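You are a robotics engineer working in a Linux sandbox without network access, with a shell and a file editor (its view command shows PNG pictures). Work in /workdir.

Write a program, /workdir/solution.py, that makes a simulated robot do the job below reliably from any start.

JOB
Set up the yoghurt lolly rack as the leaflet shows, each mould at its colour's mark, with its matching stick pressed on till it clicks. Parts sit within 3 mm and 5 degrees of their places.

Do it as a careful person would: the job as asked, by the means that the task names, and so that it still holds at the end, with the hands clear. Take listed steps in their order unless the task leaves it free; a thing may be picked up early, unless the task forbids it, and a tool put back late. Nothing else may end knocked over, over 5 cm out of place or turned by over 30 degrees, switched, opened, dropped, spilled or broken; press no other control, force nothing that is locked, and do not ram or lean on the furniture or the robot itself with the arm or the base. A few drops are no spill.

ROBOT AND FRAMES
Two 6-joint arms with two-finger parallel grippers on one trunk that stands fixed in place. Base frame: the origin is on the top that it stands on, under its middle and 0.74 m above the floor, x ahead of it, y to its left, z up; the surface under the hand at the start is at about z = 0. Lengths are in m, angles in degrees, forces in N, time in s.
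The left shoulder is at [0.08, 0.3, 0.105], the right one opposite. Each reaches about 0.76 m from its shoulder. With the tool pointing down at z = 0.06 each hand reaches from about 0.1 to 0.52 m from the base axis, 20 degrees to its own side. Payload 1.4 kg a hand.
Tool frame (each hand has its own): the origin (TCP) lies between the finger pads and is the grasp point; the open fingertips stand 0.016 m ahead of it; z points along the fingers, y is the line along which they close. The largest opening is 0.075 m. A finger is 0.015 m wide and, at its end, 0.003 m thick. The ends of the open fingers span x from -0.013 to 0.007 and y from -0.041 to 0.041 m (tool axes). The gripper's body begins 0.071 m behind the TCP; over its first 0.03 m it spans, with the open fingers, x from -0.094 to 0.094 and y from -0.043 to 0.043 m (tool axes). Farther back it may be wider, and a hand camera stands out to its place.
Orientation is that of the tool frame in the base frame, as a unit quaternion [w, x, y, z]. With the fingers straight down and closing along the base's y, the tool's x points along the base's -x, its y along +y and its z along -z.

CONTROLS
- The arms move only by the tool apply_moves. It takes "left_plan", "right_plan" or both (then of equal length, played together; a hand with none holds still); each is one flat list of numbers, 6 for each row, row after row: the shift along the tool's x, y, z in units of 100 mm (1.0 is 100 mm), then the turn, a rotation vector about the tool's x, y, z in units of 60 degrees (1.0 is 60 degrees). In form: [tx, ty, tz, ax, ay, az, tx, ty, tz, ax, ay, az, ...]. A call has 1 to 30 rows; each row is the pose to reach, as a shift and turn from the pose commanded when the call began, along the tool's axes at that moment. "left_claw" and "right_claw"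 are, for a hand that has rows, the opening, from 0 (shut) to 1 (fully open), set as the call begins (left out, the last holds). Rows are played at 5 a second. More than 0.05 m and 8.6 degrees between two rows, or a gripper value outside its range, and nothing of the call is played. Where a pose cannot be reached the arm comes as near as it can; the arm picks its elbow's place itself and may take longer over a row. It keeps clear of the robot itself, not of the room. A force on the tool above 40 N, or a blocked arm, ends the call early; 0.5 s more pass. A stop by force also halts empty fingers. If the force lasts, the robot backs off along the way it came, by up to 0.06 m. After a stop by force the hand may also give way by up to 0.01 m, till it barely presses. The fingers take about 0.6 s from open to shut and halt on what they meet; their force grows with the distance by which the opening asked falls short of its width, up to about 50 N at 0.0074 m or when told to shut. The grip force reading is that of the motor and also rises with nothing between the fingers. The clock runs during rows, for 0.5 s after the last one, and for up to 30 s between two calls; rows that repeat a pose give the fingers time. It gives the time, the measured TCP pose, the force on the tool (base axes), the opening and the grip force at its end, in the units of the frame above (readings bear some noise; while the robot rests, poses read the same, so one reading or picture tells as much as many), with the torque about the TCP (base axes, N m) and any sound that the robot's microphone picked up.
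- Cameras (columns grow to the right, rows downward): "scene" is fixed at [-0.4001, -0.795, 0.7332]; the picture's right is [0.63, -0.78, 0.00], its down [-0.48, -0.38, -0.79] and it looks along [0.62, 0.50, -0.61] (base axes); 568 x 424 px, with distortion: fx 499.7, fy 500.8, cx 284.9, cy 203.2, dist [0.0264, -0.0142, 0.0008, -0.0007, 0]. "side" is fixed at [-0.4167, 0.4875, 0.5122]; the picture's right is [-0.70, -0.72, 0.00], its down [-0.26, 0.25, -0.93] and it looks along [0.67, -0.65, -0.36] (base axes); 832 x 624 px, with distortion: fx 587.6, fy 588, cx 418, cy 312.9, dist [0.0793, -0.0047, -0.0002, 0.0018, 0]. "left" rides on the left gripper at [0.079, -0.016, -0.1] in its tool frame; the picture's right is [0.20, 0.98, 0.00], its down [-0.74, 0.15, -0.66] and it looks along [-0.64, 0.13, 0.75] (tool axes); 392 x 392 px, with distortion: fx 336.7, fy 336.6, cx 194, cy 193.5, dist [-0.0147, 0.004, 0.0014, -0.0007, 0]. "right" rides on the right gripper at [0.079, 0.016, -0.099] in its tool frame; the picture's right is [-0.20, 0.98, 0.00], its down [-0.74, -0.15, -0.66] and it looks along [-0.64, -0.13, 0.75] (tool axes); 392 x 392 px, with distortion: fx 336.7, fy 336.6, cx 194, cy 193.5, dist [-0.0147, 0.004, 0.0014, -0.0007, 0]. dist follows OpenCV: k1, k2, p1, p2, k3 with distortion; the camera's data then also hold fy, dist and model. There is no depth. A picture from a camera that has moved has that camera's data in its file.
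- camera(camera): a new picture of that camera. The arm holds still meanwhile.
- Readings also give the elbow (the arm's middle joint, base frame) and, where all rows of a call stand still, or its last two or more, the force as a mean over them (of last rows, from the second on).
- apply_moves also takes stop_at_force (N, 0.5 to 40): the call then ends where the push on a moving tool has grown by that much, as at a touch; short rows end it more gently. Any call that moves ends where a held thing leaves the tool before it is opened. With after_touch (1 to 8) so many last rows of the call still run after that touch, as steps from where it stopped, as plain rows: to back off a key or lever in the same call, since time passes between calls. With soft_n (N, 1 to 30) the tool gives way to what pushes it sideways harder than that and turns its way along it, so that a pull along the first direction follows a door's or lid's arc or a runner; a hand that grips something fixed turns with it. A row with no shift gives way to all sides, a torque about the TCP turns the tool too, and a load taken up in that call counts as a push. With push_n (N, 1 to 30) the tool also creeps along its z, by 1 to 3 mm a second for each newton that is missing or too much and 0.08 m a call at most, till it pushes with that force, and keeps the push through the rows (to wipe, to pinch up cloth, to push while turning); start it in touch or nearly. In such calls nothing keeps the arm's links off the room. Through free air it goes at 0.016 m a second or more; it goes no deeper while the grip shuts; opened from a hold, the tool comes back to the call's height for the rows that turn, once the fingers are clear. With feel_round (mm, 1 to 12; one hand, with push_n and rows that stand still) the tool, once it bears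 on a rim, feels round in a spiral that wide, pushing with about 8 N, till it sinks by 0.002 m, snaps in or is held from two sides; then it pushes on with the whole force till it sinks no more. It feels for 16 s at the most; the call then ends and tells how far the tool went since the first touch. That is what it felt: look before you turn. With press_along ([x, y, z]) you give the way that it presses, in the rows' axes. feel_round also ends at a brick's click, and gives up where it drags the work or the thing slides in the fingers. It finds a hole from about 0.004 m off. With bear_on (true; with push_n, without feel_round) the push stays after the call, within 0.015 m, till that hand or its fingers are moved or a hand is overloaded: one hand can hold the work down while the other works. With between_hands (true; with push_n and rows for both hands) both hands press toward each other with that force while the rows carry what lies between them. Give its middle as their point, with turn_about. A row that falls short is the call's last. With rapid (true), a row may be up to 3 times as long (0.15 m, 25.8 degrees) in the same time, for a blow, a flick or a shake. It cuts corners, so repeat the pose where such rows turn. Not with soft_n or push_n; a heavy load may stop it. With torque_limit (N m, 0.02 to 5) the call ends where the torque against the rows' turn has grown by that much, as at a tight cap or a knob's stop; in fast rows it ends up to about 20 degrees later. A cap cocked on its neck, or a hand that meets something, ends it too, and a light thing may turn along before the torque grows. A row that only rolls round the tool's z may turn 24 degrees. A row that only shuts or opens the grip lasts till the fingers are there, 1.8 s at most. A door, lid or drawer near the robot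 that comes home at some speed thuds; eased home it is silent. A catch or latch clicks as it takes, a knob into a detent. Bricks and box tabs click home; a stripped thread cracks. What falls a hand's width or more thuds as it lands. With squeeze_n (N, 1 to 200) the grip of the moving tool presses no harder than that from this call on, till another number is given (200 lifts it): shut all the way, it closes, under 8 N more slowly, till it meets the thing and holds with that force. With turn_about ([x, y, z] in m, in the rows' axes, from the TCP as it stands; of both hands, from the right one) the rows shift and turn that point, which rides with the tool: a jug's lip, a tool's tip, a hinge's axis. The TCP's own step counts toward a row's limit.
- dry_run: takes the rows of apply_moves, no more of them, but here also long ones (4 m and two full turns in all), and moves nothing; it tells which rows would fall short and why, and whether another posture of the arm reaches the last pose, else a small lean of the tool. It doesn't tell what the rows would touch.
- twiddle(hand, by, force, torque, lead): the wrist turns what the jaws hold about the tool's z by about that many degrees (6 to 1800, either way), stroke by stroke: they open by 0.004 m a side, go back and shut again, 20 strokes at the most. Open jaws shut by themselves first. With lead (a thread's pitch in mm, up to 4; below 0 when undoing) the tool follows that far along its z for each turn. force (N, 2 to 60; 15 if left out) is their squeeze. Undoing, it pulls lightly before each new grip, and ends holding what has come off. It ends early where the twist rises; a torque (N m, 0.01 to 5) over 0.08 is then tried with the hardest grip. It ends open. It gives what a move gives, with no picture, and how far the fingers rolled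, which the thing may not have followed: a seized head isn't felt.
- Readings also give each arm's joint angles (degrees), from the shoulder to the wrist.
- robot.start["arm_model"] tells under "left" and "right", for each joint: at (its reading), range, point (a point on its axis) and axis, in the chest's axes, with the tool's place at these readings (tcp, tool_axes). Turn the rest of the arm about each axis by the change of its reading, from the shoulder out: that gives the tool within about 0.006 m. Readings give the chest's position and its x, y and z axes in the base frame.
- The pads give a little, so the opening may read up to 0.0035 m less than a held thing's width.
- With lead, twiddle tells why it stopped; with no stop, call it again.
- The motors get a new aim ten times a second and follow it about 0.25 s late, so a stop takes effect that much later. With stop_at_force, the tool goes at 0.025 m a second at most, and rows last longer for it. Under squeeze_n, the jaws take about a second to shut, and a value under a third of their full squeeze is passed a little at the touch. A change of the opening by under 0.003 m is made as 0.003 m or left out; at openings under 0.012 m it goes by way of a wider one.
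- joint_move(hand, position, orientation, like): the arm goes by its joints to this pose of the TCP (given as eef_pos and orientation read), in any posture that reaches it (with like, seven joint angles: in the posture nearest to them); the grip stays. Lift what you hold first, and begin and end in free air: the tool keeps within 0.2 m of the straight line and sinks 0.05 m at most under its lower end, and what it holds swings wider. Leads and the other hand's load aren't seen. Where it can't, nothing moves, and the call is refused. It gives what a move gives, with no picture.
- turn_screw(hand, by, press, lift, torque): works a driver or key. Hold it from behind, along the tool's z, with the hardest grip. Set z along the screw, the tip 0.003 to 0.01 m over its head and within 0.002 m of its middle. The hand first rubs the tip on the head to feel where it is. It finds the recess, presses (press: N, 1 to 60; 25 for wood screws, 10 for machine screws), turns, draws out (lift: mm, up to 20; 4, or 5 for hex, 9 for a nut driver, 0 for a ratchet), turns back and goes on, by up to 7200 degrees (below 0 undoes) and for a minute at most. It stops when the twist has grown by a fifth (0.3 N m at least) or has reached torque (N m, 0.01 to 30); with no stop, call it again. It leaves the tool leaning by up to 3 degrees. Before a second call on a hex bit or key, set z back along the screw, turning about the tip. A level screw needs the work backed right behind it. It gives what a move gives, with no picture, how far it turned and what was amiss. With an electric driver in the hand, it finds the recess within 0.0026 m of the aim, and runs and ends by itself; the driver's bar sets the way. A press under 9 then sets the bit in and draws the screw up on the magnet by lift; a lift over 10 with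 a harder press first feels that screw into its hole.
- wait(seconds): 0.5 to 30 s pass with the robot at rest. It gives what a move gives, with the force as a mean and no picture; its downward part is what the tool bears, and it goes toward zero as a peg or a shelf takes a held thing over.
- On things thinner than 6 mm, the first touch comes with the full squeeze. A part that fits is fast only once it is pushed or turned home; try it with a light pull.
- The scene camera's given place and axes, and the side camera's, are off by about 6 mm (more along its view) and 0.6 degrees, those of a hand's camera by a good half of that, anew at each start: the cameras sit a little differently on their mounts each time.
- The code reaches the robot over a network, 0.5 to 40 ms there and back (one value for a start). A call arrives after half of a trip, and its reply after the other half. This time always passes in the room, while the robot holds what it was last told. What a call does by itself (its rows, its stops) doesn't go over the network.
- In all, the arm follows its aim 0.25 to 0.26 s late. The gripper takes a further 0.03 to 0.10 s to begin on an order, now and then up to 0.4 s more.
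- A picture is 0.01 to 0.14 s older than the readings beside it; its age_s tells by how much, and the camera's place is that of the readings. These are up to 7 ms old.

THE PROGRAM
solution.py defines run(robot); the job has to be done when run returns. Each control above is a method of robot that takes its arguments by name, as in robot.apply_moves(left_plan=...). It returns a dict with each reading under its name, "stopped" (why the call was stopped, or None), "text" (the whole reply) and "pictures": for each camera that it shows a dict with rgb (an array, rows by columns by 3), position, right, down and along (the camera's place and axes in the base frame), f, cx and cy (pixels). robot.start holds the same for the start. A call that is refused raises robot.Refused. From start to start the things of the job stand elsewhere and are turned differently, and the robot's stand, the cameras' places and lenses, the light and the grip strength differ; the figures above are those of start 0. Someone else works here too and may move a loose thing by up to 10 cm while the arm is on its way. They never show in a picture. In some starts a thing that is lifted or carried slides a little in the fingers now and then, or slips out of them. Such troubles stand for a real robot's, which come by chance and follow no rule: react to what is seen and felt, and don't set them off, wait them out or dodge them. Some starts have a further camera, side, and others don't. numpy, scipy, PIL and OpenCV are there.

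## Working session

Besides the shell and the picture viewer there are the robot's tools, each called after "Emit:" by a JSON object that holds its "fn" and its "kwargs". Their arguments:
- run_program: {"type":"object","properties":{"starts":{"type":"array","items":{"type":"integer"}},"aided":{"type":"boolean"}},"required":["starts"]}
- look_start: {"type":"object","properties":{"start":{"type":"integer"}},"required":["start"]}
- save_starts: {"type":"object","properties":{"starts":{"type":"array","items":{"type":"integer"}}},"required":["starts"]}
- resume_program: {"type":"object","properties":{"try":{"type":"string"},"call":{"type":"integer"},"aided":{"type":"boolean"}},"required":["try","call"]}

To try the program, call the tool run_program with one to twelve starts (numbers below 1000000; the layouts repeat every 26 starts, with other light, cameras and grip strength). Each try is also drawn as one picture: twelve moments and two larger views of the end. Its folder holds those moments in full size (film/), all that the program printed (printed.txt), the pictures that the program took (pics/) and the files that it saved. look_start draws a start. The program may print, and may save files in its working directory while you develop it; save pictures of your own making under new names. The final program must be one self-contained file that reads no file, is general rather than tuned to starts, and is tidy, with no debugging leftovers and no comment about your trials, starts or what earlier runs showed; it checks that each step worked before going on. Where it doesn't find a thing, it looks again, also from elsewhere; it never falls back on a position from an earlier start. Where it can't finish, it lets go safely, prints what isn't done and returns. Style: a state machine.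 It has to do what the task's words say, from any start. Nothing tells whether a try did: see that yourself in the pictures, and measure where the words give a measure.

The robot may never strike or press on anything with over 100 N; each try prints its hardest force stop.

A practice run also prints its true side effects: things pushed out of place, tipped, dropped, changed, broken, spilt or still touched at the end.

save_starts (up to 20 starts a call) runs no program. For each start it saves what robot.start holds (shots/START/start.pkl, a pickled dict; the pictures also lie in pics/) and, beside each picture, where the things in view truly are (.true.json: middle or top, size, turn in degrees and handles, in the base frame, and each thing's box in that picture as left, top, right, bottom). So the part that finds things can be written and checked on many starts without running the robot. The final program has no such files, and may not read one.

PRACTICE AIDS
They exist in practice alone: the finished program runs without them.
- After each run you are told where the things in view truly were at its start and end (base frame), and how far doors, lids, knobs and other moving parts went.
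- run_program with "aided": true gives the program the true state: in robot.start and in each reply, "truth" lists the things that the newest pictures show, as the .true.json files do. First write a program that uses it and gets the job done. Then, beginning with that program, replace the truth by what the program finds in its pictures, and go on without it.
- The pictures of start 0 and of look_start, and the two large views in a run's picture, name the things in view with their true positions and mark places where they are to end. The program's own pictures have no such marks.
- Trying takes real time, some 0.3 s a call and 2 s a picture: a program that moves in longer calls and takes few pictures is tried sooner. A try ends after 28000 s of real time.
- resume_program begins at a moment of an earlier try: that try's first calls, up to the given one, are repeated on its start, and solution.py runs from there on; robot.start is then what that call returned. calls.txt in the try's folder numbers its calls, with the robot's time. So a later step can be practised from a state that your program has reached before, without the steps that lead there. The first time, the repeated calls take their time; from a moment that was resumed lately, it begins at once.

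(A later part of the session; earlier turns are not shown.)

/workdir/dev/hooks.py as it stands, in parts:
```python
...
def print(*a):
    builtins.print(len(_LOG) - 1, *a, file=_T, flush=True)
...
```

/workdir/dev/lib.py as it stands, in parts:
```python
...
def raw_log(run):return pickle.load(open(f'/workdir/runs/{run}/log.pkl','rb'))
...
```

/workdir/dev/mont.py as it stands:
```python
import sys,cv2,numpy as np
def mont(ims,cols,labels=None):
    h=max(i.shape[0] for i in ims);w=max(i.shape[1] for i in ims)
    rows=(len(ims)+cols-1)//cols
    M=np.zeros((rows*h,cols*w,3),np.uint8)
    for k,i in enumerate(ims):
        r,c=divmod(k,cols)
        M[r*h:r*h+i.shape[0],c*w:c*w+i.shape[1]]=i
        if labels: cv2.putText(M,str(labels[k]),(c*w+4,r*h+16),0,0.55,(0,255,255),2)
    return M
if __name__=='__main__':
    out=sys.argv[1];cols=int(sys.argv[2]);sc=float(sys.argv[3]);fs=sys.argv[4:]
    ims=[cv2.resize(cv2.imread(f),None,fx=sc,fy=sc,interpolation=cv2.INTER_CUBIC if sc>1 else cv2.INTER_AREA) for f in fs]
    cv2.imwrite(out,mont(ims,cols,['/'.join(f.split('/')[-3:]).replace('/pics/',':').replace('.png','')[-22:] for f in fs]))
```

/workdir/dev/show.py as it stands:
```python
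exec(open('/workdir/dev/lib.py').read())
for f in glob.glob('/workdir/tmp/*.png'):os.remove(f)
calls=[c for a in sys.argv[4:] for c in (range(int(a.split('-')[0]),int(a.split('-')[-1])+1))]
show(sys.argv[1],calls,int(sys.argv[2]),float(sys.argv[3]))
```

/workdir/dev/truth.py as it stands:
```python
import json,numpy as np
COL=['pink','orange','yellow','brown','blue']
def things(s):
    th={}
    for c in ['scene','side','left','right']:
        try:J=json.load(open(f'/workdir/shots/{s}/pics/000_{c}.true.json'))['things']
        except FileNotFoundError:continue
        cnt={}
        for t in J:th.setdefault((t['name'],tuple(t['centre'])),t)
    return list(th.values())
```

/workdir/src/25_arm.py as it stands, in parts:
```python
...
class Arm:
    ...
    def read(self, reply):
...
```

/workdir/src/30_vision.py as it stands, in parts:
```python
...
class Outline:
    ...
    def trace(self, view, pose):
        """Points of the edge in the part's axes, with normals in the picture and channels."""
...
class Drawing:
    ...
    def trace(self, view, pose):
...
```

Emit:
{"fn": "run_program", "kwargs": {"starts": [1,2,4,5], "aided": true}}

```text
start 1: the program ran to its end; ended at 944 s after 614 calls; force stops 0; side effects: none; picture: runs/010_start1/film.png
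truly, at the start (base frame, m): rack base middle [0.239, -0.167, 0.033], turned -96.0 degrees; slotted plate middle [0.377, -0.172, 0.018], turned -87.0 degrees; lolly mould middle [0.111, 0.147, 0.043], turned -18.0 degrees; lolly mould middle [0.314, 0.234, 0.043], turned -175.0 degrees; lolly mould middle [0.117, 0.048, 0.043], turned -114.0 degrees; lolly mould middle [0.241, 0.121, 0.043], turned 20.0 degrees; lolly mould middle [0.321, 0.132, 0.043], turned 150.0 degrees; lolly stick middle [0.29, -0.425, 0.055], turned -90.0 degrees; lolly stick middle [0.107, -0.451, 0.018], turned 44.0 degrees; lolly stick middle [0.356, -0.613, 0.018], turned 76.0 degrees; lolly stick middle [0.1, -0.58, 0.018], turned 18.0 degrees; lolly stick middle [0.36, -0.425, 0.055], turned -90.0 degrees; plate rest middle [0.377, -0.172, 0.007], turned -87.0 degrees; stick block middle [0.29, -0.47, 0.028], turned -90.0 degrees; leaflet middle [0.563, -0.071, 0.133], turned -86.0 degrees
truly, at the end (base frame, m): rack base middle [0.239, -0.167, 0.033], turned -97.0 degrees; slotted plate middle [0.238, -0.166, 0.054], turned -97.0 degrees; lolly mould middle [0.254, -0.039, 0.049], turned -97.0 degrees; lolly mould middle [0.246, -0.103, 0.049], turned -96.0 degrees; lolly mould middle [0.239, -0.167, 0.049], turned -96.0 degrees; lolly mould middle [0.232, -0.23, 0.049], turned -96.0 degrees; lolly mould middle [0.382, 0.011, 0.012], turned -73.0 degrees; lolly stick middle [0.253, -0.039, 0.084], turned 84.0 degrees; lolly stick middle [0.246, -0.104, 0.084], turned 84.0 degrees; lolly stick middle [0.239, -0.167, 0.084], turned 83.0 degrees; lolly stick middle [0.232, -0.23, 0.084], turned 84.0 degrees; lolly stick middle [0.36, -0.425, 0.055], turned -90.0 degrees; stick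 block middle [0.29, -0.47, 0.028], turned -90.0 degrees; plate rest middle [0.377, -0.173, 0.007], turned -88.0 degrees
fitted 6 calls 614 wall 1006 cpu 112

start 2: the program ran to its end; ended at 1237 s after 1010 calls; force stops 0; side effects: none; picture: runs/010_start2/film.png
truly, at the start (base frame, m): rack base middle [0.285, -0.243, 0.033], turned -89.0 degrees; slotted plate middle [0.392, -0.219, 0.018], turned -91.0 degrees; lolly mould middle [0.2, 0.099, 0.043], turned -120.0 degrees; lolly mould middle [0.156, 0.17, 0.043], turned -5.0 degrees; lolly mould middle [0.152, -0.023, 0.043], turned 165.0 degrees; lolly mould middle [0.278, 0.006, 0.043], turned -26.0 degrees; lolly mould middle [0.38, 0.034, 0.043], turned 163.0 degrees; lolly stick middle [0.304, -0.487, 0.055], turned -91.0 degrees; lolly stick middle [0.064, -0.469, 0.018], turned -53.0 degrees; lolly stick middle [0.264, -0.732, 0.018], turned 161.0 degrees; lolly stick middle [0.092, -0.59, 0.018], turned -88.0 degrees; lolly stick middle [0.406, -0.492, 0.054], turned 23.0 degrees; plate rest middle [0.392, -0.219, 0.007], turned -91.0 degrees; leaflet middle [0.555, -0.299, 0.133], turned -90.0 degrees; stick block middle [0.304, -0.532, 0.028], turned -91.0 degrees
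truly, at the end (base frame, m): rack base middle [0.286, -0.243, 0.033], turned -89.0 degrees; slotted plate middle [0.286, -0.243, 0.054], turned -89.0 degrees; lolly mould middle [0.283, -0.116, 0.049], turned -89.0 degrees; lolly mould middle [0.285, -0.178, 0.049], turned -89.0 degrees; lolly mould middle [0.414, -0.294, 0.023], turned -118.0 degrees; lolly mould middle [0.288, -0.307, 0.049], turned -89.0 degrees; lolly mould middle [0.289, -0.371, 0.049], turned 91.0 degrees; lolly stick middle [0.304, -0.487, 0.055], turned -91.0 degrees; lolly stick middle [0.212, -0.345, 0.014], turned -175.0 degrees; lolly stick middle [0.264, -0.732, 0.018], turned 161.0 degrees; lolly stick middle [0.092, -0.59, 0.018], turned -88.0 degrees; lolly stick middle [0.406, -0.492, 0.054], turned 23.0 degrees; plate rest middle [0.391, -0.221, 0.007], turned -92.0 degrees; stick block middle [0.304, -0.532, 0.028], turned -91.0 degrees; leaflet middle [0.555, -0.299, 0.133], turned -90.0 degrees
fitted 4 calls 1011 wall 1520 cpu 270

start 4: the program ran to its end; ended at 360 s after 279 calls; force stops 0; side effects: none; picture: runs/010_start4/film.png
truly, at the start (base frame, m): rack base middle [0.276, 0.083, 0.033], turned -93.0 degrees; slotted plate middle [0.401, 0.051, 0.018], turned -92.0 degrees; lolly mould middle [0.21, 0.415, 0.043], turned -73.0 degrees; lolly mould middle [0.417, 0.426, 0.043], turned -81.0 degrees; lolly mould middle [0.134, 0.177, 0.043], turned 171.0 degrees; lolly mould middle [0.277, 0.369, 0.043], turned -12.0 degrees; lolly mould middle [0.421, 0.282, 0.043], turned 81.0 degrees; lolly stick middle [0.29, -0.225, 0.055], turned -90.0 degrees; lolly stick middle [0.147, -0.243, 0.014], turned -33.0 degrees; lolly stick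 middle [0.343, -0.354, 0.053], turned -50.0 degrees; lolly stick middle [0.24, -0.452, 0.018], turned -34.0 degrees; lolly stick middle [0.554, -0.184, 0.018], turned -35.0 degrees; stick block middle [0.29, -0.27, 0.028], turned -90.0 degrees; leaflet middle [0.571, 0.126, 0.133], turned -92.0 degrees; plate rest middle [0.401, 0.051, 0.007], turned -92.0 degrees
truly, at the end (base frame, m): rack base middle [0.276, 0.083, 0.033], turned -93.0 degrees; slotted plate middle [0.273, 0.019, 0.041], turned -93.0 degrees; lolly mould middle [0.21, 0.415, 0.043], turned -73.0 degrees; lolly mould middle [0.417, 0.426, 0.043], turned -81.0 degrees; lolly mould middle [0.134, 0.177, 0.043], turned 171.0 degrees; lolly mould middle [0.277, 0.369, 0.043], turned -12.0 degrees; lolly mould middle [0.421, 0.282, 0.043], turned 81.0 degrees; lolly stick middle [0.29, -0.225, 0.055], turned -90.0 degrees; lolly stick middle [0.147, -0.243, 0.014], turned -33.0 degrees; lolly stick middle [0.343, -0.354, 0.053], turned -50.0 degrees; lolly stick middle [0.24, -0.452, 0.018], turned -34.0 degrees; lolly stick middle [0.554, -0.184, 0.018], turned -35.0 degrees; stick block middle [0.29, -0.27, 0.028], turned -90.0 degrees
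fitted 0 calls 280 wall 400 cpu 45

start 5: the program ran to its end; ended at 1222 s after 814 calls; force stops 0; side effects: none; picture: runs/010_start5/film.png
truly, at the start (base frame, m): rack base middle [0.259, -0.223, 0.033], turned -87.0 degrees; slotted plate middle [0.389, -0.197, 0.018], turned -82.0 degrees; lolly mould middle [0.288, 0.184, 0.043], turned -86.0 degrees; lolly mould middle [0.236, 0.13, 0.043], turned -93.0 degrees; lolly mould middle [0.069, -0.111, 0.043], turned -56.0 degrees; lolly mould middle [0.167, -0.066, 0.043], turned -100.0 degrees; lolly mould middle [0.366, 0.035, 0.043], turned -6.0 degrees; lolly stick middle [0.317, -0.517, 0.055], turned -95.0 degrees; lolly stick middle [0.131, -0.491, 0.018], turned -78.0 degrees; lolly stick middle [0.31, -0.606, 0.055], turned -95.0 degrees; lolly stick middle [0.102, -0.598, 0.018], turned 109.0 degrees; lolly stick middle [0.387, -0.523, 0.055], turned -95.0 degrees; plate rest middle [0.389, -0.197, 0.007], turned -82.0 degrees; leaflet middle [0.58, -0.318, 0.133], turned -90.0 degrees; stick block middle [0.314, -0.561, 0.028], turned -95.0 degrees
truly, at the end (base frame, m): rack base middle [0.259, -0.223, 0.033], turned -87.0 degrees; slotted plate middle [0.259, -0.222, 0.054], turned -87.0 degrees; lolly mould middle [0.081, -0.558, 0.015], turned 53.0 degrees; lolly mould middle [0.256, -0.158, 0.049], turned -87.0 degrees; lolly mould middle [0.26, -0.223, 0.049], turned -87.0 degrees; lolly mould middle [0.121, -0.587, 0.012], turned -124.0 degrees; lolly mould middle [0.266, -0.35, 0.049], turned -87.0 degrees; lolly stick middle [0.252, -0.092, 0.054], turned 92.0 degrees; lolly stick middle [0.256, -0.158, 0.084], turned 94.0 degrees; lolly stick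 middle [0.26, -0.223, 0.084], turned -87.0 degrees; lolly stick middle [0.053, -0.537, 0.017], turned -126.0 degrees; lolly stick middle [0.266, -0.35, 0.084], turned -87.0 degrees; stick block middle [0.314, -0.561, 0.028], turned -95.0 degrees; plate rest middle [0.395, -0.193, 0.007], turned -80.0 degrees; leaflet middle [0.58, -0.318, 0.133], turned -90.0 degrees
fitted 8 calls 815 wall 1436 cpu 146
```

```bash
cd /workdir && cat > tr.sh <<'E'
# tr.sh RUN FROM TO : compact trace
awk -v a=${2:-0} -v b=${3:-99999} '$1+0>=a && $1+0<=b || $1+0==0 && a==0' /workdir/runs/$1/trace.txt | grep -v '^[0-9]* > \(locate\|take\|carry\|align\|lower\|press\|release\|recover\)' | sed -e 's/  */ /g; s/\[ /[/g; s/ \]/]/g; s/ mould/M/g; s/ stick/S/g; s/ None$//; s/-0\. /0 /g; s/\. / /g' | cut -c1-${W:-150}
E
sh tr.sh 010_start4 | head -50; echo; sh tr.sh 010_start1 0 330
```

```text
0 > survey None None 0.0
16 found leaflet [0.479 0.121 0.] up 1.00
16 found block [0.284 -0.278 -0.] up 1.00
16 found pinkS [0.287 -0.235 0.061] up 1.00
16 found pinkM [0.227 0.411 0.] up 1.00
16 found orangeM [0.428 0.415 -0.] up 1.00
16 found orangeS [0.137 -0.253 0.016] up 0.26
16 found yellowS [0.343 -0.363 0.062] up 0.99
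16 found brownS [0.231 -0.463 0.018] up 0.03
16 found blueS [0.554 -0.198 0.015] up 0.00
16 found blueM [0.429 0.278 -0.] up 1.00
21 found yellowM [0.147 0.175 0.] up 1.00
27 found base [0.283 0.018 0.] up 1.00
38 found brownM [0.289 0.369 -0.] up 1.00
38 > reach plate l
46 plate taken [0.1 0.1 -0.3 0.8 -0.5 -0.8] gap 57.6 0.058 [0 0 -1.] True
49 first look [0.3 -0.1 -0.1 -0.7 -0.1 -0.1] (np.int64(169), np.float64(0.79))
67 plate down [0.2 -0.5 -0.2 0.3 -0.4 1.3]
72 plate rests [-0.3 -7 0.7 -0.3 0.2 -10.9] False False
72 > reach plate l
80 plate taken [-0.1 0.1 0 -0.4 0.6 -0.5] gap 57.9 0.058 [0 0 -1.] True
83 first look [-0.4 -0.1 0.2 -1.3 -0.1 0.2] (np.int64(171), np.float64(0.74))
96 plate down [0 -0.3 -0.1 -1.1 -0.6 0.5]
101 plate rests [-0.3 -6.9 0.1 -0.8 -0.6 -10.8] False False
101 > reach plate l
110 plate taken [0 -0.2 0.5 -0.7 -0.1 0.2] gap 57.9 0.058 [0.14 0 -0.99] True
113 first look [0 0 0.5 -1.3 -0.2 -0.3] (np.int64(211), np.float64(0.81))
127 plate down [0 -0.6 0.1 0.6 -0.2 -0.3]
132 plate rests [0 -7 0.2 0.7 -0.3 -10.9] False False
132 > reach plate l
142 plate taken [0.1 -0.3 0.1 -1.1 0.1 0.3] gap 57.6 0.058 [0.28 0 -0.96] True
145 first look [0.1 -0.1 0.2 -0.9 -0.1 -0.1] (np.int64(273), np.float64(0.91))
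155 plate down [0.1 -1.1 0.1 1.1 -0.2 -1.]
160 plate rests [0 -7 0.2 0.7 0.2 -11.] False False
160 > reach plate l
168 plate taken [-0.2 -0.4 0 -0.2 0.2 -0.1] gap 57.6 0.058 [0.14 0 -0.99] True
171 first look [-0.1 0 0.1 -0.6 -0.2 -0.] (np.int64(211), np.float64(0.8))
181 plate down [0.3 -0.3 0.1 -0.3 0 0.7]
186 plate rests [0.1 -6.9 0.5 -0.2 -0.5 -10.8] False False
186 > reach plate l
194 plate taken [0.1 -0.1 0.2 -0.2 0.5 -0.3] gap 57.9 0.058 [0.14 0 -0.99] True
197 first look [-0.3 0 0.1 -0.3 -0.2 -0.6] (np.int64(214), np.float64(0.86))
210 plate down [0.2 -0.4 0.1 0.6 -0.4 0.3]
215 plate rests [-0.2 -6.7 0.6 -1.2 -0.3 -9.9] False False
215 > reach plate l
223 plate taken [0.1 0.1 0.1 -0.2 -0.1 -0.5] gap 57.6 0.058 [-0.14 0 -0.99] True
226 first look [0.4 0.1 0.2 -0.6 -0.3 -0.7] (np.int64(141), np.float64(0.52))
240 plate down [0 -0.3 0.1 -0.1 0.1 0.6]
245 plate rests [-0.1 -6.8 0.3 0.5 0.4 -10.] False False
246 > reach plate r 317.9

0 > survey None None 0.0
16 found leaflet [0.472 -0.081 -0.] up 1.00
16 found base [0.245 -0.169 -0.] up 1.00
16 found block [0.302 -0.47 0.] up 1.00
16 found orangeM [0.323 0.234 -0.] up 1.00
16 found yellowM [0.126 0.045 -0.] up 1.00
16 found yellowS [0.376 -0.616 0.016] up -0.01
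16 found brownS [0.11 -0.589 0.017] up 0.02
16 found blueS [0.371 -0.424 0.063] up 1.00
16 found blueM [0.331 0.131 -0.] up 1.00
21 found pinkM [0.12 0.146 0.] up 1.00
28 found brownM [0.249 0.122 -0.] up 1.00
35 survey: no way for the right arm
35 > reach plate r 84.2
43 plate taken [0 -0.2 0.1 -1 0.9 -0.4] gap 57.8 0.058 [0.14 0 -0.99] True
46 first look [0.9 -0.2 0.1 0.3 0.3 -0.] (np.int64(153), np.float64(0.73))
58 plate down [0 -0.1 0 0.2 0.2 0.5]
63 plate rests [0.6 0.1 0 0.7 0.1 0.5] True False
63 > reach pinkM r
74 pinkM taken [0.2 0.1 -0.1 0.2 0.3 2.] gap 47.3 0.048 [0 -0.21 -0.98] True
77 first look [0.3 -0.3 0.4 -1.2 0.2 -1.4] (np.int64(150), np.float64(1.0))
88 pinkM down [-0.4 -0.1 0.3 0.2 -1.3 0.3]
93 pinkM rests [0.1 -0.8 0.8 0.6 -1.2 -0.4] True False
94 > reach orangeM l 154.1
103 orangeM taken [0.2 0.1 0 -0.3 0.4 0.5] gap 46.9 0.048 [0 -0.5 -0.87] True
106 first look [-0.1 0.4 -0.2 -0.8 -0.1 -0.4] (np.int64(117), np.float64(1.0))
121 orangeM down [-8.5 2.3 0.5 -3.8 -13.7 -2.]
126 orangeM rests [0.6 -1.1 1.5 1 0.4 -0.2] True False
128 > reach yellowM r 212.7
137 yellowM taken [-0.1 0.1 0.4 0.8 0 -1.1] gap 26.3 0.027 [0.21 0 -0.98] True
140 first look [0.1 -0.1 -0.2 -0.5 0.1 0.] (np.int64(135), np.float64(1.0))
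154 yellowM down [0.4 0.4 -0.2 0.3 0 -0.1]
159 yellowM rests [0.2 0.1 -0.7 -0.3 -0.1 0.1] True False
159 > reach brownM r
167 brownM taken [0.1 -0.1 -0.3 0.5 -0.6 -0.2] gap 46.9 0.048 [0 0.31 -0.95] True
170 first look [0.3 -0.2 0 -0.7 -0.1 -2.] (np.int64(161), np.float64(0.99))
180 brownM down [0 0.3 -0.1 -1 0.9 -0.]
185 brownM rests [0.1 0.1 0 -0.7 0.8 -0.7] True False
185 > reach blueM r
194 blueM taken [-0.2 -0.4 0.2 -0.1 -0.4 -0.7] gap 46.6 0.047 [0 -0.67 -0.74] True
197 first look [-0.4 -0.4 0.3 -0.8 0.1 -1.] (np.int64(151), np.float64(0.98))
198 carry: the right arm was stopped: stopped in row 12 (right hand): the held thing left the tool; the commanded pose is now the measured one
202 found blueM [0.426 0.029 0.014] up -0.06 moved 146
202 locate: no way to move the blueM
204 locate: no way to move the blueM
206 locate: no way to move the blueM
208 locate: no way to move the blueM
210 locate: no way to move the blueM
212 locate: no way to move the blueM
214 locate: no way to move the blueM
216 > reach brownS r 333.2
228 take: the hand met something on its way to the brownS
230 > reach yellowS r 350.9
240 take: the hand met something on its way to the yellowS
261 found pinkS [0.26 -0.423 0.058] up 1.00
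261 found blueS [0.328 -0.424 0.056] up 1.00 moved 42
261 > reach pinkS r
267 take: row 3 steps farther than a row can; nothing moved
299 locate: the orangeS is not to be found
301 > reach brownS r 467.0
310 brownS taken [0.1 -0.1 -0.2 -0.7 -0.3 -1.4] gap 20.7 0.021 [0 -0.99 0.1] True
313 first look [0.1 0.1 -2.2 0.7 -0.2 -0.] (np.int64(95), np.float64(0.97))
329 brownS rests [0.2 0.3 0.4 0.7 1.2 0.2] False False
329 > reach brownS r
```

```bash
cd /workdir && sh tr.sh 010_start1 330 | grep -v "first look\| > reach" ; echo; sh tr.sh 010_start5 | grep -v "first look\| > reach" | tail -n +10
```

```text
337 brownS taken [0.3 0.3 -0.3 -0.4 -0.3 0.3] gap 19.8 0.021 [0 -0.5 -0.87] True
342 found blueS [0.371 -0.423 0.062] up 1.00 moved 40
356 brownS rests [1.1 -0.3 0.8 0.2 1.8 3.2] True False
366 yellowS taken [0 0.1 -0.3 1.5 0.5 1.9] gap 20.6 0.021 [0 -0.91 0.41] True
385 yellowS rests [0 0 -0.2 -0.9 0.7 -0.9] False False
394 yellowS taken [0.1 -0.1 0 -0.6 -0.1 -0.2] gap 20.1 0.021 [0 -0.67 -0.74] True
415 press 14 [0.8 1.3 -2.3] [-1 -0.3 12.4] True
420 yellowS rests [-0.9 -0.4 0.5 -0.8 0 2.6] True False
429 found pinkS [0.3 -0.423 0.064] up 1.00 moved 35
429 found orangeS [0.123 -0.459 0.017] up -0.01
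439 pinkS taken [-0.5 0 -0.2 -0.4 -0.6 0.5] gap 7.1 0.008 [-0.31 0 -0.95] True
460 pinkS rests [0.5 1.7 0.6 2.2 -0.3 3.5] True False
468 orangeS taken [-0.2 0 0.1 0 -0.2 -0.5] gap 20.6 0.021 [0 -0.99 0.1] True
491 orangeS rests [-0.1 -0.1 -0.4 -0.4 0.7 -0.2] False False
500 orangeS taken [-0.2 0.2 0.1 -1.1 0.2 0.7] gap 20.7 0.021 [0 -0.5 -0.87] True
517 press 14 [2.2 -0.3 -1.7] [-0.4 0.6 11.5] True
522 orangeS rests [-0.5 1.7 -1.1 -0.8 -0.1 2.] True False
522 > inspect orangeS l
528 inspect ['pinkM', 'orangeM', 'yellowM', 'brownM', 'brownS'] ['orangeM', 'brownM', 'brownS'] [np.float64(0.9), np.float64(0.5), np.float64(3.3), np
528 locate: no way to move the orangeM
530 locate: no way to move the brownM
532 locate: no way to move the orangeM
534 locate: no way to move the brownM
536 locate: no way to move the orangeM
538 locate: no way to move the brownM
540 locate: no way to move the orangeM
542 locate: no way to move the brownM
544 locate: no way to move the orangeM
546 locate: no way to move the brownM
550 locate: no way to move the orangeM
554 locate: no way to move the brownM
556 locate: no way to move the orangeM
558 locate: no way to move the brownM
560 > inspect None l 858.5
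565 followed pinkS [0.7 -0.7 2.2 -9.3 -2.5 13.1] 0.58 0.91
567 inspect ['pinkM', 'yellowM'] ['pinkS'] [np.float64(0.8), np.float64(0.4), np.float64(0.6), np.float64(19.2), np.float64(1.4), np.float64(1.3)]
573 followed pinkS [-0.8 1 -1.3 12.4 1.7 -11.8] 0.37 0.98
584 pinkS taken [0 0 -0.2 -1 -0.2 0.7] gap 20.2 0.021 [0 0.59 -0.81] True
585 press 14 [5.7 -0.8 -3.1] [-4.6 0.9 12.5] False
586 press 22 [11.9 -2.2 -3.9] [-8.9 -0.3 19.4] False
587 press 30 [16.4 -4.3 -10.] [-9.3 -0.6 26.2] False
588 followed blueM [-2.3 -0.3 0.5 2.9 -15.3 6.3] 0.79 1.0
588 pinkS down [-6.1 4.4 -2.6 2.3 5.4 2.8]
588 > ease pinkS r
590 followed blueM [0.4 0.2 -0.9 -4.9 7.5 -0.6] 0.99 0.99
596 press 14 [0.4 -0.4 -0.4] [-7.2 2.7 14.] False
597 press 22 [0.1 -2.7 -3.7] [-10.2 2.2 21.7] False
598 press 30 [-2.2 -4.4 -7.5] [-16 1.9 30.7] False
599 followed blueM [0.6 -1 0.7 10.2 -2.6 -4.1] 0.12 0.99
599 pinkS down [-0.8 -1.2 -1.8 1.3 2.4 -2.9]
602 followed blueM [0.5 1 0.1 -6.1 7.4 0.2] 0.99 0.99
604 pinkS rests [5 -0.3 0 -0.8 -4.5 0.8] True False
604 > inspect pinkS r
611 inspect ['pinkM', 'yellowM'] [] [np.float64(0.7), np.float64(0.4), np.float64(0.7), np.float64(1.8), np.float64(1.8), np.float64(1.3)]
611 > finish pinkS r
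613 Not done: orangeM, brownM, blueM, brownS, blueS

17 found brownS [0.111 -0.6 0.017] up -0.01
17 found blueM [0.37 0.032 -0.] up 1.00
17 found blueS [0.391 -0.53 0.06] up 1.00
20 found orangeS [0.123 -0.496 0.018] up -0.00
49 survey: no way for the left arm
59 plate taken [0.2 -0.1 -0.1 -0.5 -0.9 1.] gap 57.8 0.058 [-0.14 0 -0.99] True
75 plate down [0.3 -0.1 0 -0.3 -0.7 2.2]
80 plate rests [0.6 0.1 0 -0.3 -0.2 1.3] True False
90 pinkM taken [-0.1 -0.6 0.1 -0.7 0.4 -0.2] gap 26.2 0.027 [-0.31 0 -0.95] True
106 pinkM down [-0.3 0.4 -0.1 -2.1 -0.6 2.6]
111 pinkM rests [-0.5 -2.7 -1.7 0.5 -0.6 3.8] False False
122 pinkM taken [0.2 0 -0.2 -0.5 0.9 1.2] gap 26.4 0.027 [0.1 0 -0.99] True
139 pinkM down [0.1 -0.4 -0.2 -0.1 0.4 0.3]
144 pinkM rests [0.1 0 -0.3 -0.4 0.1 0.4] True False
155 orangeM taken [0.2 -0.3 0.2 -1.2 -0.4 -0.8] gap 26.2 0.027 [0.21 0 -0.98] True
170 orangeM down [0.4 -0.6 0.1 3.2 0.3 3.3]
175 orangeM rests [0.4 0.2 -0.7 -0.2 -0.1 0.4] True False
183 yellowM taken [-0.1 -0.1 0.1 -0.8 0.5 0.8] gap 47.0 0.048 [0 -0.1 -0.99] True
202 yellowM down [-1.5 -0.1 0 -0.5 -3.8 -1.1]
207 yellowM rests [-0.2 0.3 -0.1 -0.3 -1.1 -0.7] True False
215 brownM taken [0.2 0.1 -0.1 0.5 -0.4 -0.7] gap 46.8 0.048 [0 0.1 -0.99] True
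235 brownM down [0.4 0.4 -0.2 -0.4 1.9 3.8]
235 > ease brownM r
243 brownM down [4.2 -0.3 -0.5 1 10.6 1.6]
248 brownM rests [-0.4 0.5 -0.8 -0.1 1.2 -0.9] True False
259 blueM taken [0.1 0.1 0.1 -1.2 -0.6 0.8] gap 25.6 0.026000000000000002 [-0.21 0 -0.98] True
277 blueM down [-0.5 0.1 0 -0.3 -0.2 -0.8]
282 blueM rests [0.5 -0.1 0.5 0.4 -0.1 0.1] True False
291 brownS taken [0.2 -0.2 0.3 0.8 0.1 -0.6] gap 20.8 0.021 [0 -0.91 -0.41] True
315 brownS rests [-1.3 -2 -1 -0.9 -0.3 11.3] False False
324 brownS taken [0.5 0 0.3 0.5 0.6 0.5] gap 19.9 0.021 [0 -0.31 -0.95] True
335 align: the brownS did not go in
345 align: the brownS did not go in
356 align: the brownS did not go in
385 found yellowS [0.308 -0.608 0.063] up 1.00
385 carry: the brownM is not to be found
414 carry: the brownM is not to be found
429 orangeS taken [0.5 0.4 -0.1 0.1 -0.2 3.4] gap 20.6 0.021 [0 -0.74 -0.67] True
448 press 14 [0.5 -0.6 -5.6] [-6.5 -1 12.9] True
453 orangeS rests [0.7 0.2 0.7 0.7 -0.3 0.8] True False
461 pinkS taken [-0.4 0.1 -0.1 -1.8 -0.7 0.2] gap 7.1 0.008 [-0.31 0 -0.95] True
481 press 14 [-1.1 0.4 -26.5] [-1.3 -0.1 -0.9] False
482 press 22 [-1.8 -0.3 -29.5] [-1.6 -1.4 21.1] False
483 press 30 [-3.3 -2.2 -33.9] [-1.5 -1.7 26.7] False
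484 followed orangeS [0.2 0.3 0.3 0 0 -3.] 0.89 0.89
484 pinkS down [-0.3 -0.5 -0.6 2.3 -3.7 -33.2]
491 pinkS rests [0 0 0 0 0 0.] True True
499 yellowS taken [-0.4 -0.3 0.1 0.4 -1.1 -0.1] gap 20.0 0.021 [0 -0.59 -0.81] True
513 press 14 [2 -0.1 -4.4] [-6.7 -0.7 13.3] True
518 yellowS rests [0.6 0.5 0.2 0.3 -0.2 0.7] True False
518 locate: no way to move the blueS
520 locate: no way to move the blueS
539 found brownS [0.339 -0.306 0.016] up 0.05 moved 222
542 found brownM [0.42 -0.404 0.016] up 0.00 moved 196
548 brownS taken [0.3 0.1 -0.1 -0.3 -0.4 -0.4] gap 55.4 0.055600000000000004 [0 -1 0.03] False
566 brownS rests [-1.3 -0.6 1.1 0.3 1.4 1.1] False False
566 locate: no way to move the brownS
577 blueS taken [-0.3 -0.2 0 -1.6 0.4 -1.] gap 19.7 0.021 [0 -0.21 -0.98] True
598 blueS rests [-0.4 -0.3 0.1 0.2 0 1.2] True False
598 locate: no way to move the brownS
600 locate: no way to move the brownS
602 locate: no way to move the brownS
604 locate: no way to move the brownS
606 > inspect None r 919.8
612 inspect ['pinkM', 'orangeM', 'yellowM', 'blueM', 'orangeS', 'yellowS'] ['brownM', 'pinkS', 'orangeS', 'yellowS'] [np.float64(1.1), np.float64(0.8)
622 brownM taken [-0.3 -0.1 0.2 -0.9 -0.2 -0.7] gap 47.0 0.048 [0 -0.95 -0.31] False
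628 carry: the brownM does not show in the hand
635 align: the brownM does not show in the hand
642 align: the brownM does not show in the hand
645 carry: the brownM does not show in the hand
648 carry: the brownM does not show in the hand
654 found brownM [0.154 -0.617 0.014] up -0.11 moved 70
654 locate: no way to move the brownM
656 locate: no way to move the brownM
658 locate: no way to move the brownM
660 locate: no way to move the brownM
662 locate: no way to move the brownM
664 locate: no way to move the brownM
677 pinkS taken [-0.2 0.3 0.4 -0.3 -0.3 -0.2] gap 7.0 0.008 [-0.31 0 -0.95] False
695 press 14 [-0.8 0.3 -24.6] [0.8 0 4.4] False
696 press 22 [-2.1 -0.3 -26.] [-0.6 -1.4 21.5] False
697 press 30 [-3.5 -1.8 -30.3] [-1.3 -2.1 28.1] False
698 pinkS down [-0.4 -0.4 -0.7 1.3 -5.1 -32.7]
705 pinkS rests [-1.3 1.3 4.8 2.2 3.5 -13.2] True False
714 orangeS taken [0 0.2 -0.1 0.2 0.5 1.2] gap 19.9 0.021 [0 -0.21 -0.98] True
715 press 14 [-0.4 0.2 -1.2] [-0.7 0 16.6] False
716 press 22 [-0.8 0.1 -1.9] [-1.1 0.1 22.1] False
717 press 30 [-2.6 -0.8 -6.] [-1.1 -1 27.7] False
718 followed yellowS [0.4 -0.2 1.3 0.6 -0.4 -6.3] 0.93 0.89
718 orangeS down [-0.2 0 1.1 -0.3 2.4 -4.8]
721 followed yellowS [0.2 0.1 -1.6 -1.4 -0.7 5.3] 0.88 0.92
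723 orangeS rests [0.1 0.4 0.9 0.8 -0.7 1.2] True False
733 yellowS taken [0 0 0 -1 1.8 0.2] gap 19.8 0.021 [0 -0.21 -0.98] True
734 press 14 [0 0 -1.1] [-0.3 -0.3 11.2] False
735 press 22 [-0.6 0.4 -2.5] [-1.3 1 20.5] False
736 press 30 [-0.3 1.1 -6.] [-2.7 -0.6 27.4] False
737 yellowS down [1 0.8 0.2 0.4 0.9 -4.4]
742 yellowS rests [0.2 0.6 -0.1 0.3 -0.7 1.] True False
742 > inspect yellowS r
748 inspect ['pinkM', 'orangeM', 'yellowM', 'blueM', 'pinkS'] ['pinkS'] [np.float64(1.1), np.float64(0.8), np.float64(1.0), np.float64(1.0), np.float6
759 pinkS taken [-0.4 0.1 -0.1 0.1 0.1 0.1] gap 5.9 0.008 [-0.31 0 -0.95] False
775 press 14 [-1.3 0.4 -26.2] [-1.3 -1.2 14.3] False
776 press 22 [-1.6 0.7 -28.] [-1.3 -1.4 20.9] False
777 press 30 [-2.7 -0.1 -31.7] [-2.5 -4.7 29.5] False
778 followed orangeS [0.8 -0.4 0 0.4 0.4 -2.8] 0.98 0.96
778 pinkS down [-0.4 -0.7 -0.9 1 -3.8 -33.2]
785 pinkS rests [0 0 0 0 0 0.] True True
785 > inspect pinkS r
792 inspect ['pinkM', 'orangeM', 'yellowM', 'blueM'] ['pinkS'] [np.float64(1.1), np.float64(0.8), np.float64(1.0), np.float64(1.0), np.float64(1.0), n
797 locate: no way to move the pinkS
799 locate: no way to move the pinkS
801 locate: no way to move the pinkS
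803 locate: no way to move the pinkS
805 > inspect None l 1206.2
812 inspect ['pinkM', 'orangeM', 'yellowM', 'blueM'] [] [np.float64(1.0), np.float64(0.8), np.float64(1.0), np.float64(1.0), np.float64(0.9), np.float
812 > finish None l
814 Not done: brownM, pinkS, brownS
```

```bash
cd /workdir && cat > dev/calls.py <<'E'
exec(open('/workdir/dev/lib.py').read())
L=raw_log(sys.argv[1]);a,b=map(int,sys.argv[2:4])
for i in range(a,b+1):
    n,k,r=L[i]
    if n=='camera':
        if len(sys.argv)>4:print(i,'cam',[(t['name'][6:],t['centre'],t['yaw'],t['tilt']) for t in r.get('truth',[]) if sys.argv[4] in t['name'] and (len(sys.argv)<6 or np.linalg.norm(np.array(t['centre'])[:2]-np.array(eval(sys.argv[5])))<.05)])
        continue
    s='left' if 'left_plan' in k else 'right'
    print(i,s[0],len(k[s+'_plan'])//6,{x:(round(y,2) if np.isscalar(y) else '') for x,y in k.items() if 'plan' not in x},np.round(np.array(r[s+'_eef_pos'])*1000,1),'F',np.array(r[s+'_contact_force']),'gap',round(r[s+'_finger_gap']*1000,1),(r['stopped'] or '')[:17],r.get('heard') or '')
E
python dev/calls.py 010_start5 302 332 stick '(0.252,-0.092)' | cut -c1-170; python dev/show.py 010_start5 4 0.9 300-340
```

```text
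302 r 2 {} [ 244.  -103.2  183.1] F [0.1 0.3 0.4] gap 20.8  
303 r 2 {} [ 243.9 -102.5  182.8] F [-0.1 -0.9 -0.3] gap 20.8  
304 r 8 {'stop_at_force': 10.0} [ 244.9 -101.8  141. ] F [-1.4  0.   3.2] gap 20.8  
305 cam [('stick', [0.253, -0.096, 0.106], 93.0, 2)]
306 r 3 {} [ 244.3 -101.7  135.5] F [-1.4  0.2  5.5] gap 20.8  
307 r 2 {} [ 244.1 -101.9  134.5] F [-0.3 -0.6  6.1] gap 20.8  
308 r 2 {} [ 244.2 -101.5  134. ] F [-0.3 -0.2  6.2] gap 20.8  
309 r 2 {} [ 244.8 -101.5  132.6] F [-1.2  0.9  6.6] gap 20.8  
310 r 3 {'stop_at_force': 10.0} [ 242.5 -102.2  126.9] F [1.5 1.4 6.7] gap 20.8  
311 r 2 {'squeeze_n': 200, 'right_claw': 0.37} [ 240.2 -101.8  118. ] F [-1.3  0.4  3.6] gap 27.8  
312 r 5 {} [ 212.5 -104.6  124.2] F [ 0.3 -1.3 -0.1] gap 27.8  
313 cam [('stick', [0.252, -0.096, 0.093], 92.0, 2)]
314 r 6 {} [ 217.3 -106.2  212.3] F [-0.4 -0.2  0.1] gap 27.8  
315 cam [('stick', [0.252, -0.096, 0.093], 92.0, 2)]
316 r 2 {'squeeze_n': 200, 'right_claw': 0.47} [ 217.3 -106.4  212.5] F [ 0.6 -0.7 -0.5] gap 34.8  
317 r 29 {} [240.1 -96.3 225.8] F [1.7 0.6 0.8] gap 34.8  
318 cam [('stick', [0.252, -0.096, 0.093], 92.0, 2)]
319 r 4 {} [241.5 -98.  158.5] F [0.2 1.4 0. ] gap 34.8  
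320 cam [('stick', [0.252, -0.096, 0.093], 92.0, 2)]
321 r 3 {} [244.4 -96.7 144.3] F [0.1 0.5 0.4] gap 34.8  
322 r 2 {} [247.  -96.8 143.2] F [-0.2  0.   0.9] gap 34.8  
323 r 3 {'stop_at_force': 10.0} [251.6 -96.6 130.3] F [1.1 0.8 1.4] gap 34.8  
324 r 2 {'squeeze_n': 200, 'right_claw': 0.0} [251.6 -96.6 130.3] F [0.1 0.4 0.5] gap 19.9  
325 r 9 {} [252.1 -96.8 190.3] F [-0.9 -0.9 -1. ] gap 19.9  
326 r 6 {} [253.2 -98.  279.1] F [-0.1  0.   0.4] gap 19.9  
327 cam [('stick', [0.26, -0.089, 0.244], 94.0, 19)]
328 r 10 {} [ 264.  -284.5  227.2] F [-0.4 -0.3  0.8] gap 19.9  
329 cam []
330 r 4 {} [ 262.7 -286.   179.8] F [1.1 0.7 0.2] gap 19.9  
331 cam []
332 r 2 {} [ 262.7 -285.3  179.8] F [ 1.   0.  -0.1] gap 19.9  
```

View /workdir/tmp/a.png

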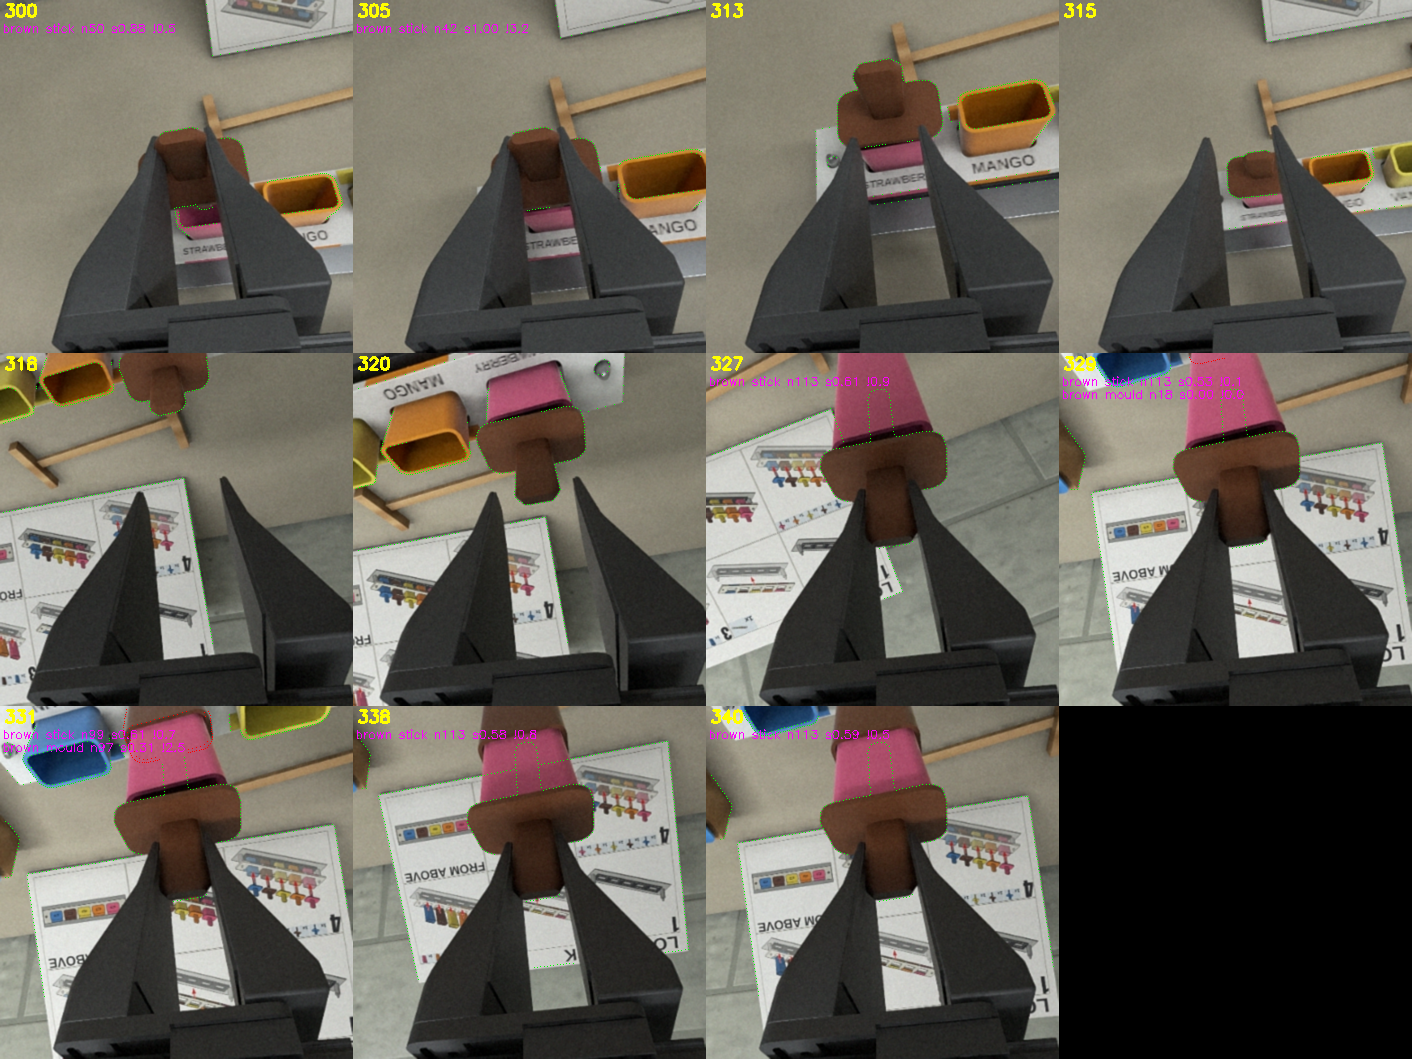

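```bash
cd /workdir && python dev/calls.py 010_start5 300 320 mould '(0.252,-0.092)' | grep cam;python dev/calls.py 010_start5 300 301 stick '(0.252,-0.092)'; echo own; python dev/calls.py 010_start5 440 449 stick '(0.256,-0.158)' | cut -c1-170; python dev/calls.py 010_start1 403 416 stick '(0.239,-0.167)'| cut -c1-170; grep -n "stick [a-z]* mould down" runs/009_start*/trace.txt | cut -c1-140 | awk '$2!=$4'; python dev/show.py 010_start5 3 1.4 313 320 327
```

```text
300 cam [('mould', [0.251, -0.096, 0.049], -87.0, 0)]
305 cam [('mould', [0.254, -0.096, 0.049], -87.0, 1)]
313 cam [('mould', [0.253, -0.096, 0.049], -87.0, 0)]
315 cam [('mould', [0.253, -0.096, 0.049], -87.0, 0)]
318 cam [('mould', [0.253, -0.096, 0.049], -87.0, 0)]
320 cam [('mould', [0.253, -0.096, 0.049], -87.0, 0)]
300 cam [('stick', [0.249, -0.094, 0.148], 93.0, 2)]
301 r 2 {} [ 243.7 -102.2  184.4] F [0.1 0.6 0.4] gap 20.8  
own
440 r 2 {} [ 249.2 -158.1  186.1] F [-1.1  0.1 -0.5] gap 20.6  
441 r 8 {'stop_at_force': 10.0} [ 249.4 -157.6  148.1] F [ 1.  -0.3  0. ] gap 20.6 stopped in row 7  
442 cam [('stick', [0.256, -0.159, 0.106], 92.0, 0)]
443 r 3 {} [ 252.4 -156.7  141.9] F [-3.2 -1.2  4.7] gap 20.6  
444 r 2 {} [ 252.5 -156.6  139.7] F [-3.   0.7  6.1] gap 20.6  
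445 r 2 {} [ 252.6 -156.5  139.2] F [-3.6 -0.6  6.7] gap 20.6  
446 r 2 {} [ 252.8 -156.2  139.3] F [-2.3 -0.3  4.4] gap 20.6  
447 r 5 {'stop_at_force': 10.0} [ 253.  -156.7  127.7] F [-2.   0.2  7.2] gap 20.6  
448 r 6 {'push_n': 14, 'press_along': ''} [ 253.5 -157.2  122.1] F [-6.5 -1.  12.9] gap 20.6  snap
449 r 2 {'squeeze_n': 200, 'right_claw': 0.37} [ 252.9 -158.4  117.6] F [-1.5  0.4  0.7] gap 27.7  
403 cam [('stick', [0.239, -0.169, 0.142], 83.0, 1)]
404 l 2 {} [ 243.6 -163.8  184.6] F [ 0.9 -3.2  0.4] gap 20.1  
405 l 2 {} [ 244.1 -163.   186.1] F [-0.6  1.3 -0.8] gap 20.1  
406 l 2 {} [ 243.7 -164.3  186.9] F [ 0.1  2.2 -0.6] gap 20.1  
407 l 2 {} [ 243.9 -163.4  185.1] F [-0.7 -0.1  0.8] gap 20.1  
408 l 8 {'stop_at_force': 10.0} [ 245.9 -162.5  148.1] F [-1.8  0.7  6.1] gap 20.0  
409 cam [('stick', [0.241, -0.166, 0.108], 83.0, 1)]
410 l 3 {} [ 246.7 -164.3  139.5] F [-2.2  1.2  5.6] gap 19.9  
411 l 2 {} [ 247.  -164.4  136.6] F [-0.4  1.1  5.3] gap 19.9  
412 l 2 {} [ 245.  -164.8  136.2] F [0.5 4.  5.7] gap 19.9  
413 l 2 {} [ 245.7 -165.2  136.1] F [-0.2  1.7  5.5] gap 19.9  
414 l 5 {'stop_at_force': 10.0} [ 243.6 -165.3  124.8] F [-0.1 -0.8  7.7] gap 19.9  
415 l 6 {'push_n': 14, 'press_along': ''} [ 244.5 -164.   122.4] F [-1.  -0.3 12.4] gap 19.9  snap
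416 l 2 {'squeeze_n': 200, 'left_claw': 0.37} [ 242.2 -164.   115.2] F [0.4 0.6 6.9] gap 28.0  
```

View /workdir/tmp/a.png

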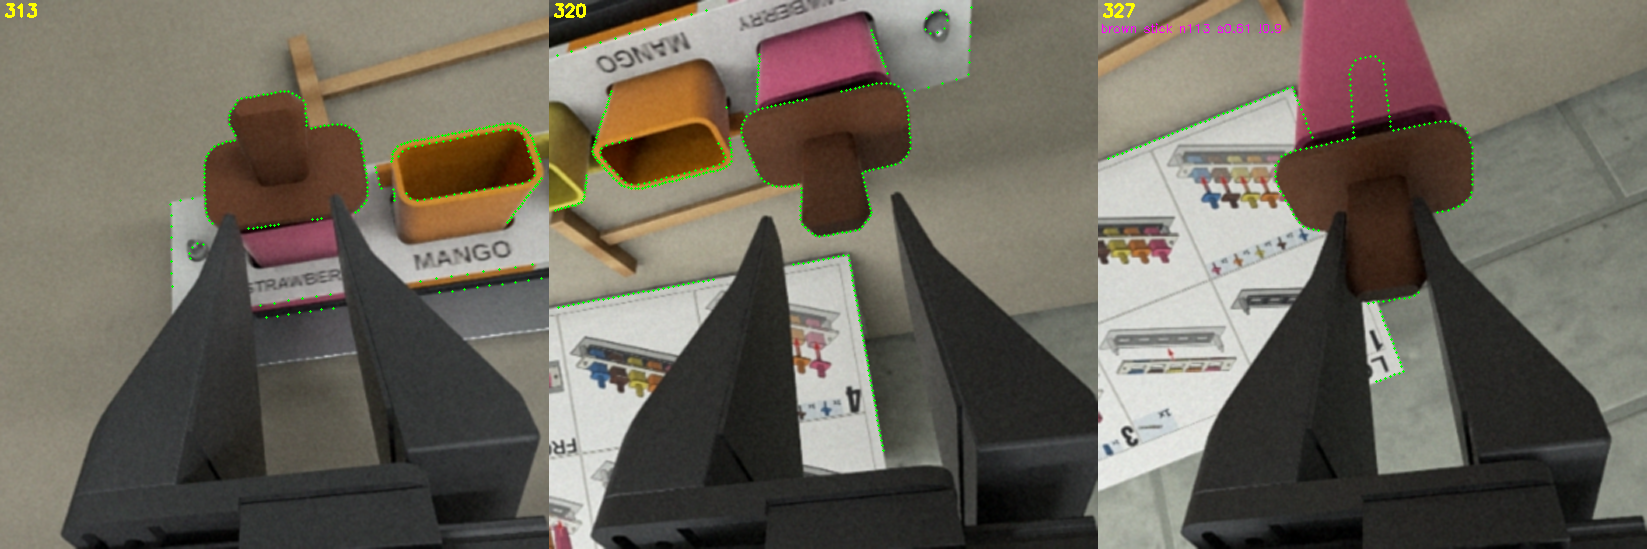

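```bash
cd /workdir && python dev/calls.py 010_start1 112 122 mould '(0.246,-0.103)'| cut -c1-150;python dev/calls.py 010_start5 226 244 mould '(0.262,-0.287)'| cut -c1-150; python dev/show.py 010_start1 4 1.0 109-121 && mv tmp/a.png /tmp/a1.png && python dev/show.py 010_start5 4 1.0 223-243 && python -c "
import cv2,numpy as np
a=cv2.imread('/tmp/a1.png');b=cv2.imread('/workdir/tmp/a.png');cv2.imwrite('/workdir/tmp/a.png',np.vstack([a,b]))"
```

```text
112 cam [('mould', [0.245, -0.102, 0.106], -96.0, 0)]
113 l 2 {} [ 247.8 -100.3  152.1] F [-0.7 -1.9  0.1] gap 46.9  
114 l 7 {'stop_at_force': 10.0} [ 247.2 -100.   107. ] F [-0.2  2.  -1.1] gap 46.9  
115 cam [('mould', [0.246, -0.102, 0.063], -97.0, 1)]
116 l 2 {} [ 248.3 -101.9  105.7] F [-0.6 -1.   0.8] gap 46.9  
117 l 2 {} [ 248.2 -102.2  105. ] F [ 0.  -2.2 -1.4] gap 46.9  
118 l 2 {} [ 246.7 -103.3  104.5] F [ 0.  -0.4 -0.2] gap 46.4  
119 l 2 {} [ 248.1 -102.1  105.8] F [-0.5  3.  -0.5] gap 46.3  
120 l 5 {'stop_at_force': 10.0} [ 246.9 -102.8   92.1] F [-0.7  3.  -0.3] gap 46.3  
121 cam [('mould', [0.247, -0.104, 0.053], -96.0, 0)]
122 l 2 {'squeeze_n': 200, 'left_claw': 0.73} [ 247.2 -103.2   91.2] F [ 0.2 -1.7 -1.1] gap 55.3  
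226 r 2 {} [ 260.8 -286.   146.6] F [ 0.1  0.6 -0.2] gap 46.8  
227 r 2 {} [ 260.2 -285.4  147. ] F [0.7 0.2 0.5] gap 46.8  
228 r 7 {'stop_at_force': 10.0} [ 260.  -287.3  100.1] F [-0.1  0.1 -0.8] gap 46.8  
229 cam [('mould', [0.26, -0.288, 0.062], 93.0, 1)]
230 r 2 {} [ 260.6 -285.1   99. ] F [-0.7 -0.6 -1.1] gap 46.8  
231 r 2 {} [ 260.6 -285.1   99. ] F [-1.2 -0.7 -0.6] gap 46.8  
232 r 2 {} [ 260.9 -284.9   99.4] F [-0.4 -0.6 -1.6] gap 46.8  
233 r 2 {} [ 260.6 -284.4   99.4] F [-0.4 -0.5  0.5] gap 46.8  
234 r 5 {'stop_at_force': 10.0} [ 261.7 -285.9   91. ] F [-0.9  0.1  0.3] gap 46.8 stopped in row 5  
235 cam [('mould', [0.261, -0.288, 0.053], 93.0, 0)]
236 r 2 {} [ 261.1 -285.7   97. ] F [ 1.4  0.1 -1.1] gap 46.8  
237 cam [('mould', [0.26, -0.288, 0.059], 93.0, 0)]
238 r 3 {} [ 259.8 -286.5  104.7] F [1.2 1.1 0. ] gap 46.8  
239 r 2 {} [ 258.3 -285.5  104.8] F [2.3 0.2 0.5] gap 46.8  
240 r 2 {} [ 258.6 -284.6  104.3] F [ 2.5 -0.3 -0.7] gap 46.8  
241 r 2 {} [ 257.9 -285.2  103.9] F [4.9 0.4 1.6] gap 46.8  
242 r 5 {'stop_at_force': 10.0} [ 259.3 -284.9   93.3] F [ 0.5 -0.4  0.3] gap 46.7 stopped in row 5  
243 cam [('mould', [0.261, -0.286, 0.055], 95.0, 4)]
244 r 2 {'squeeze_n': 200, 'right_claw': 0.73} [ 258.4 -285.3   93. ] F [0.8 0.4 0.7] gap 54.7  
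```

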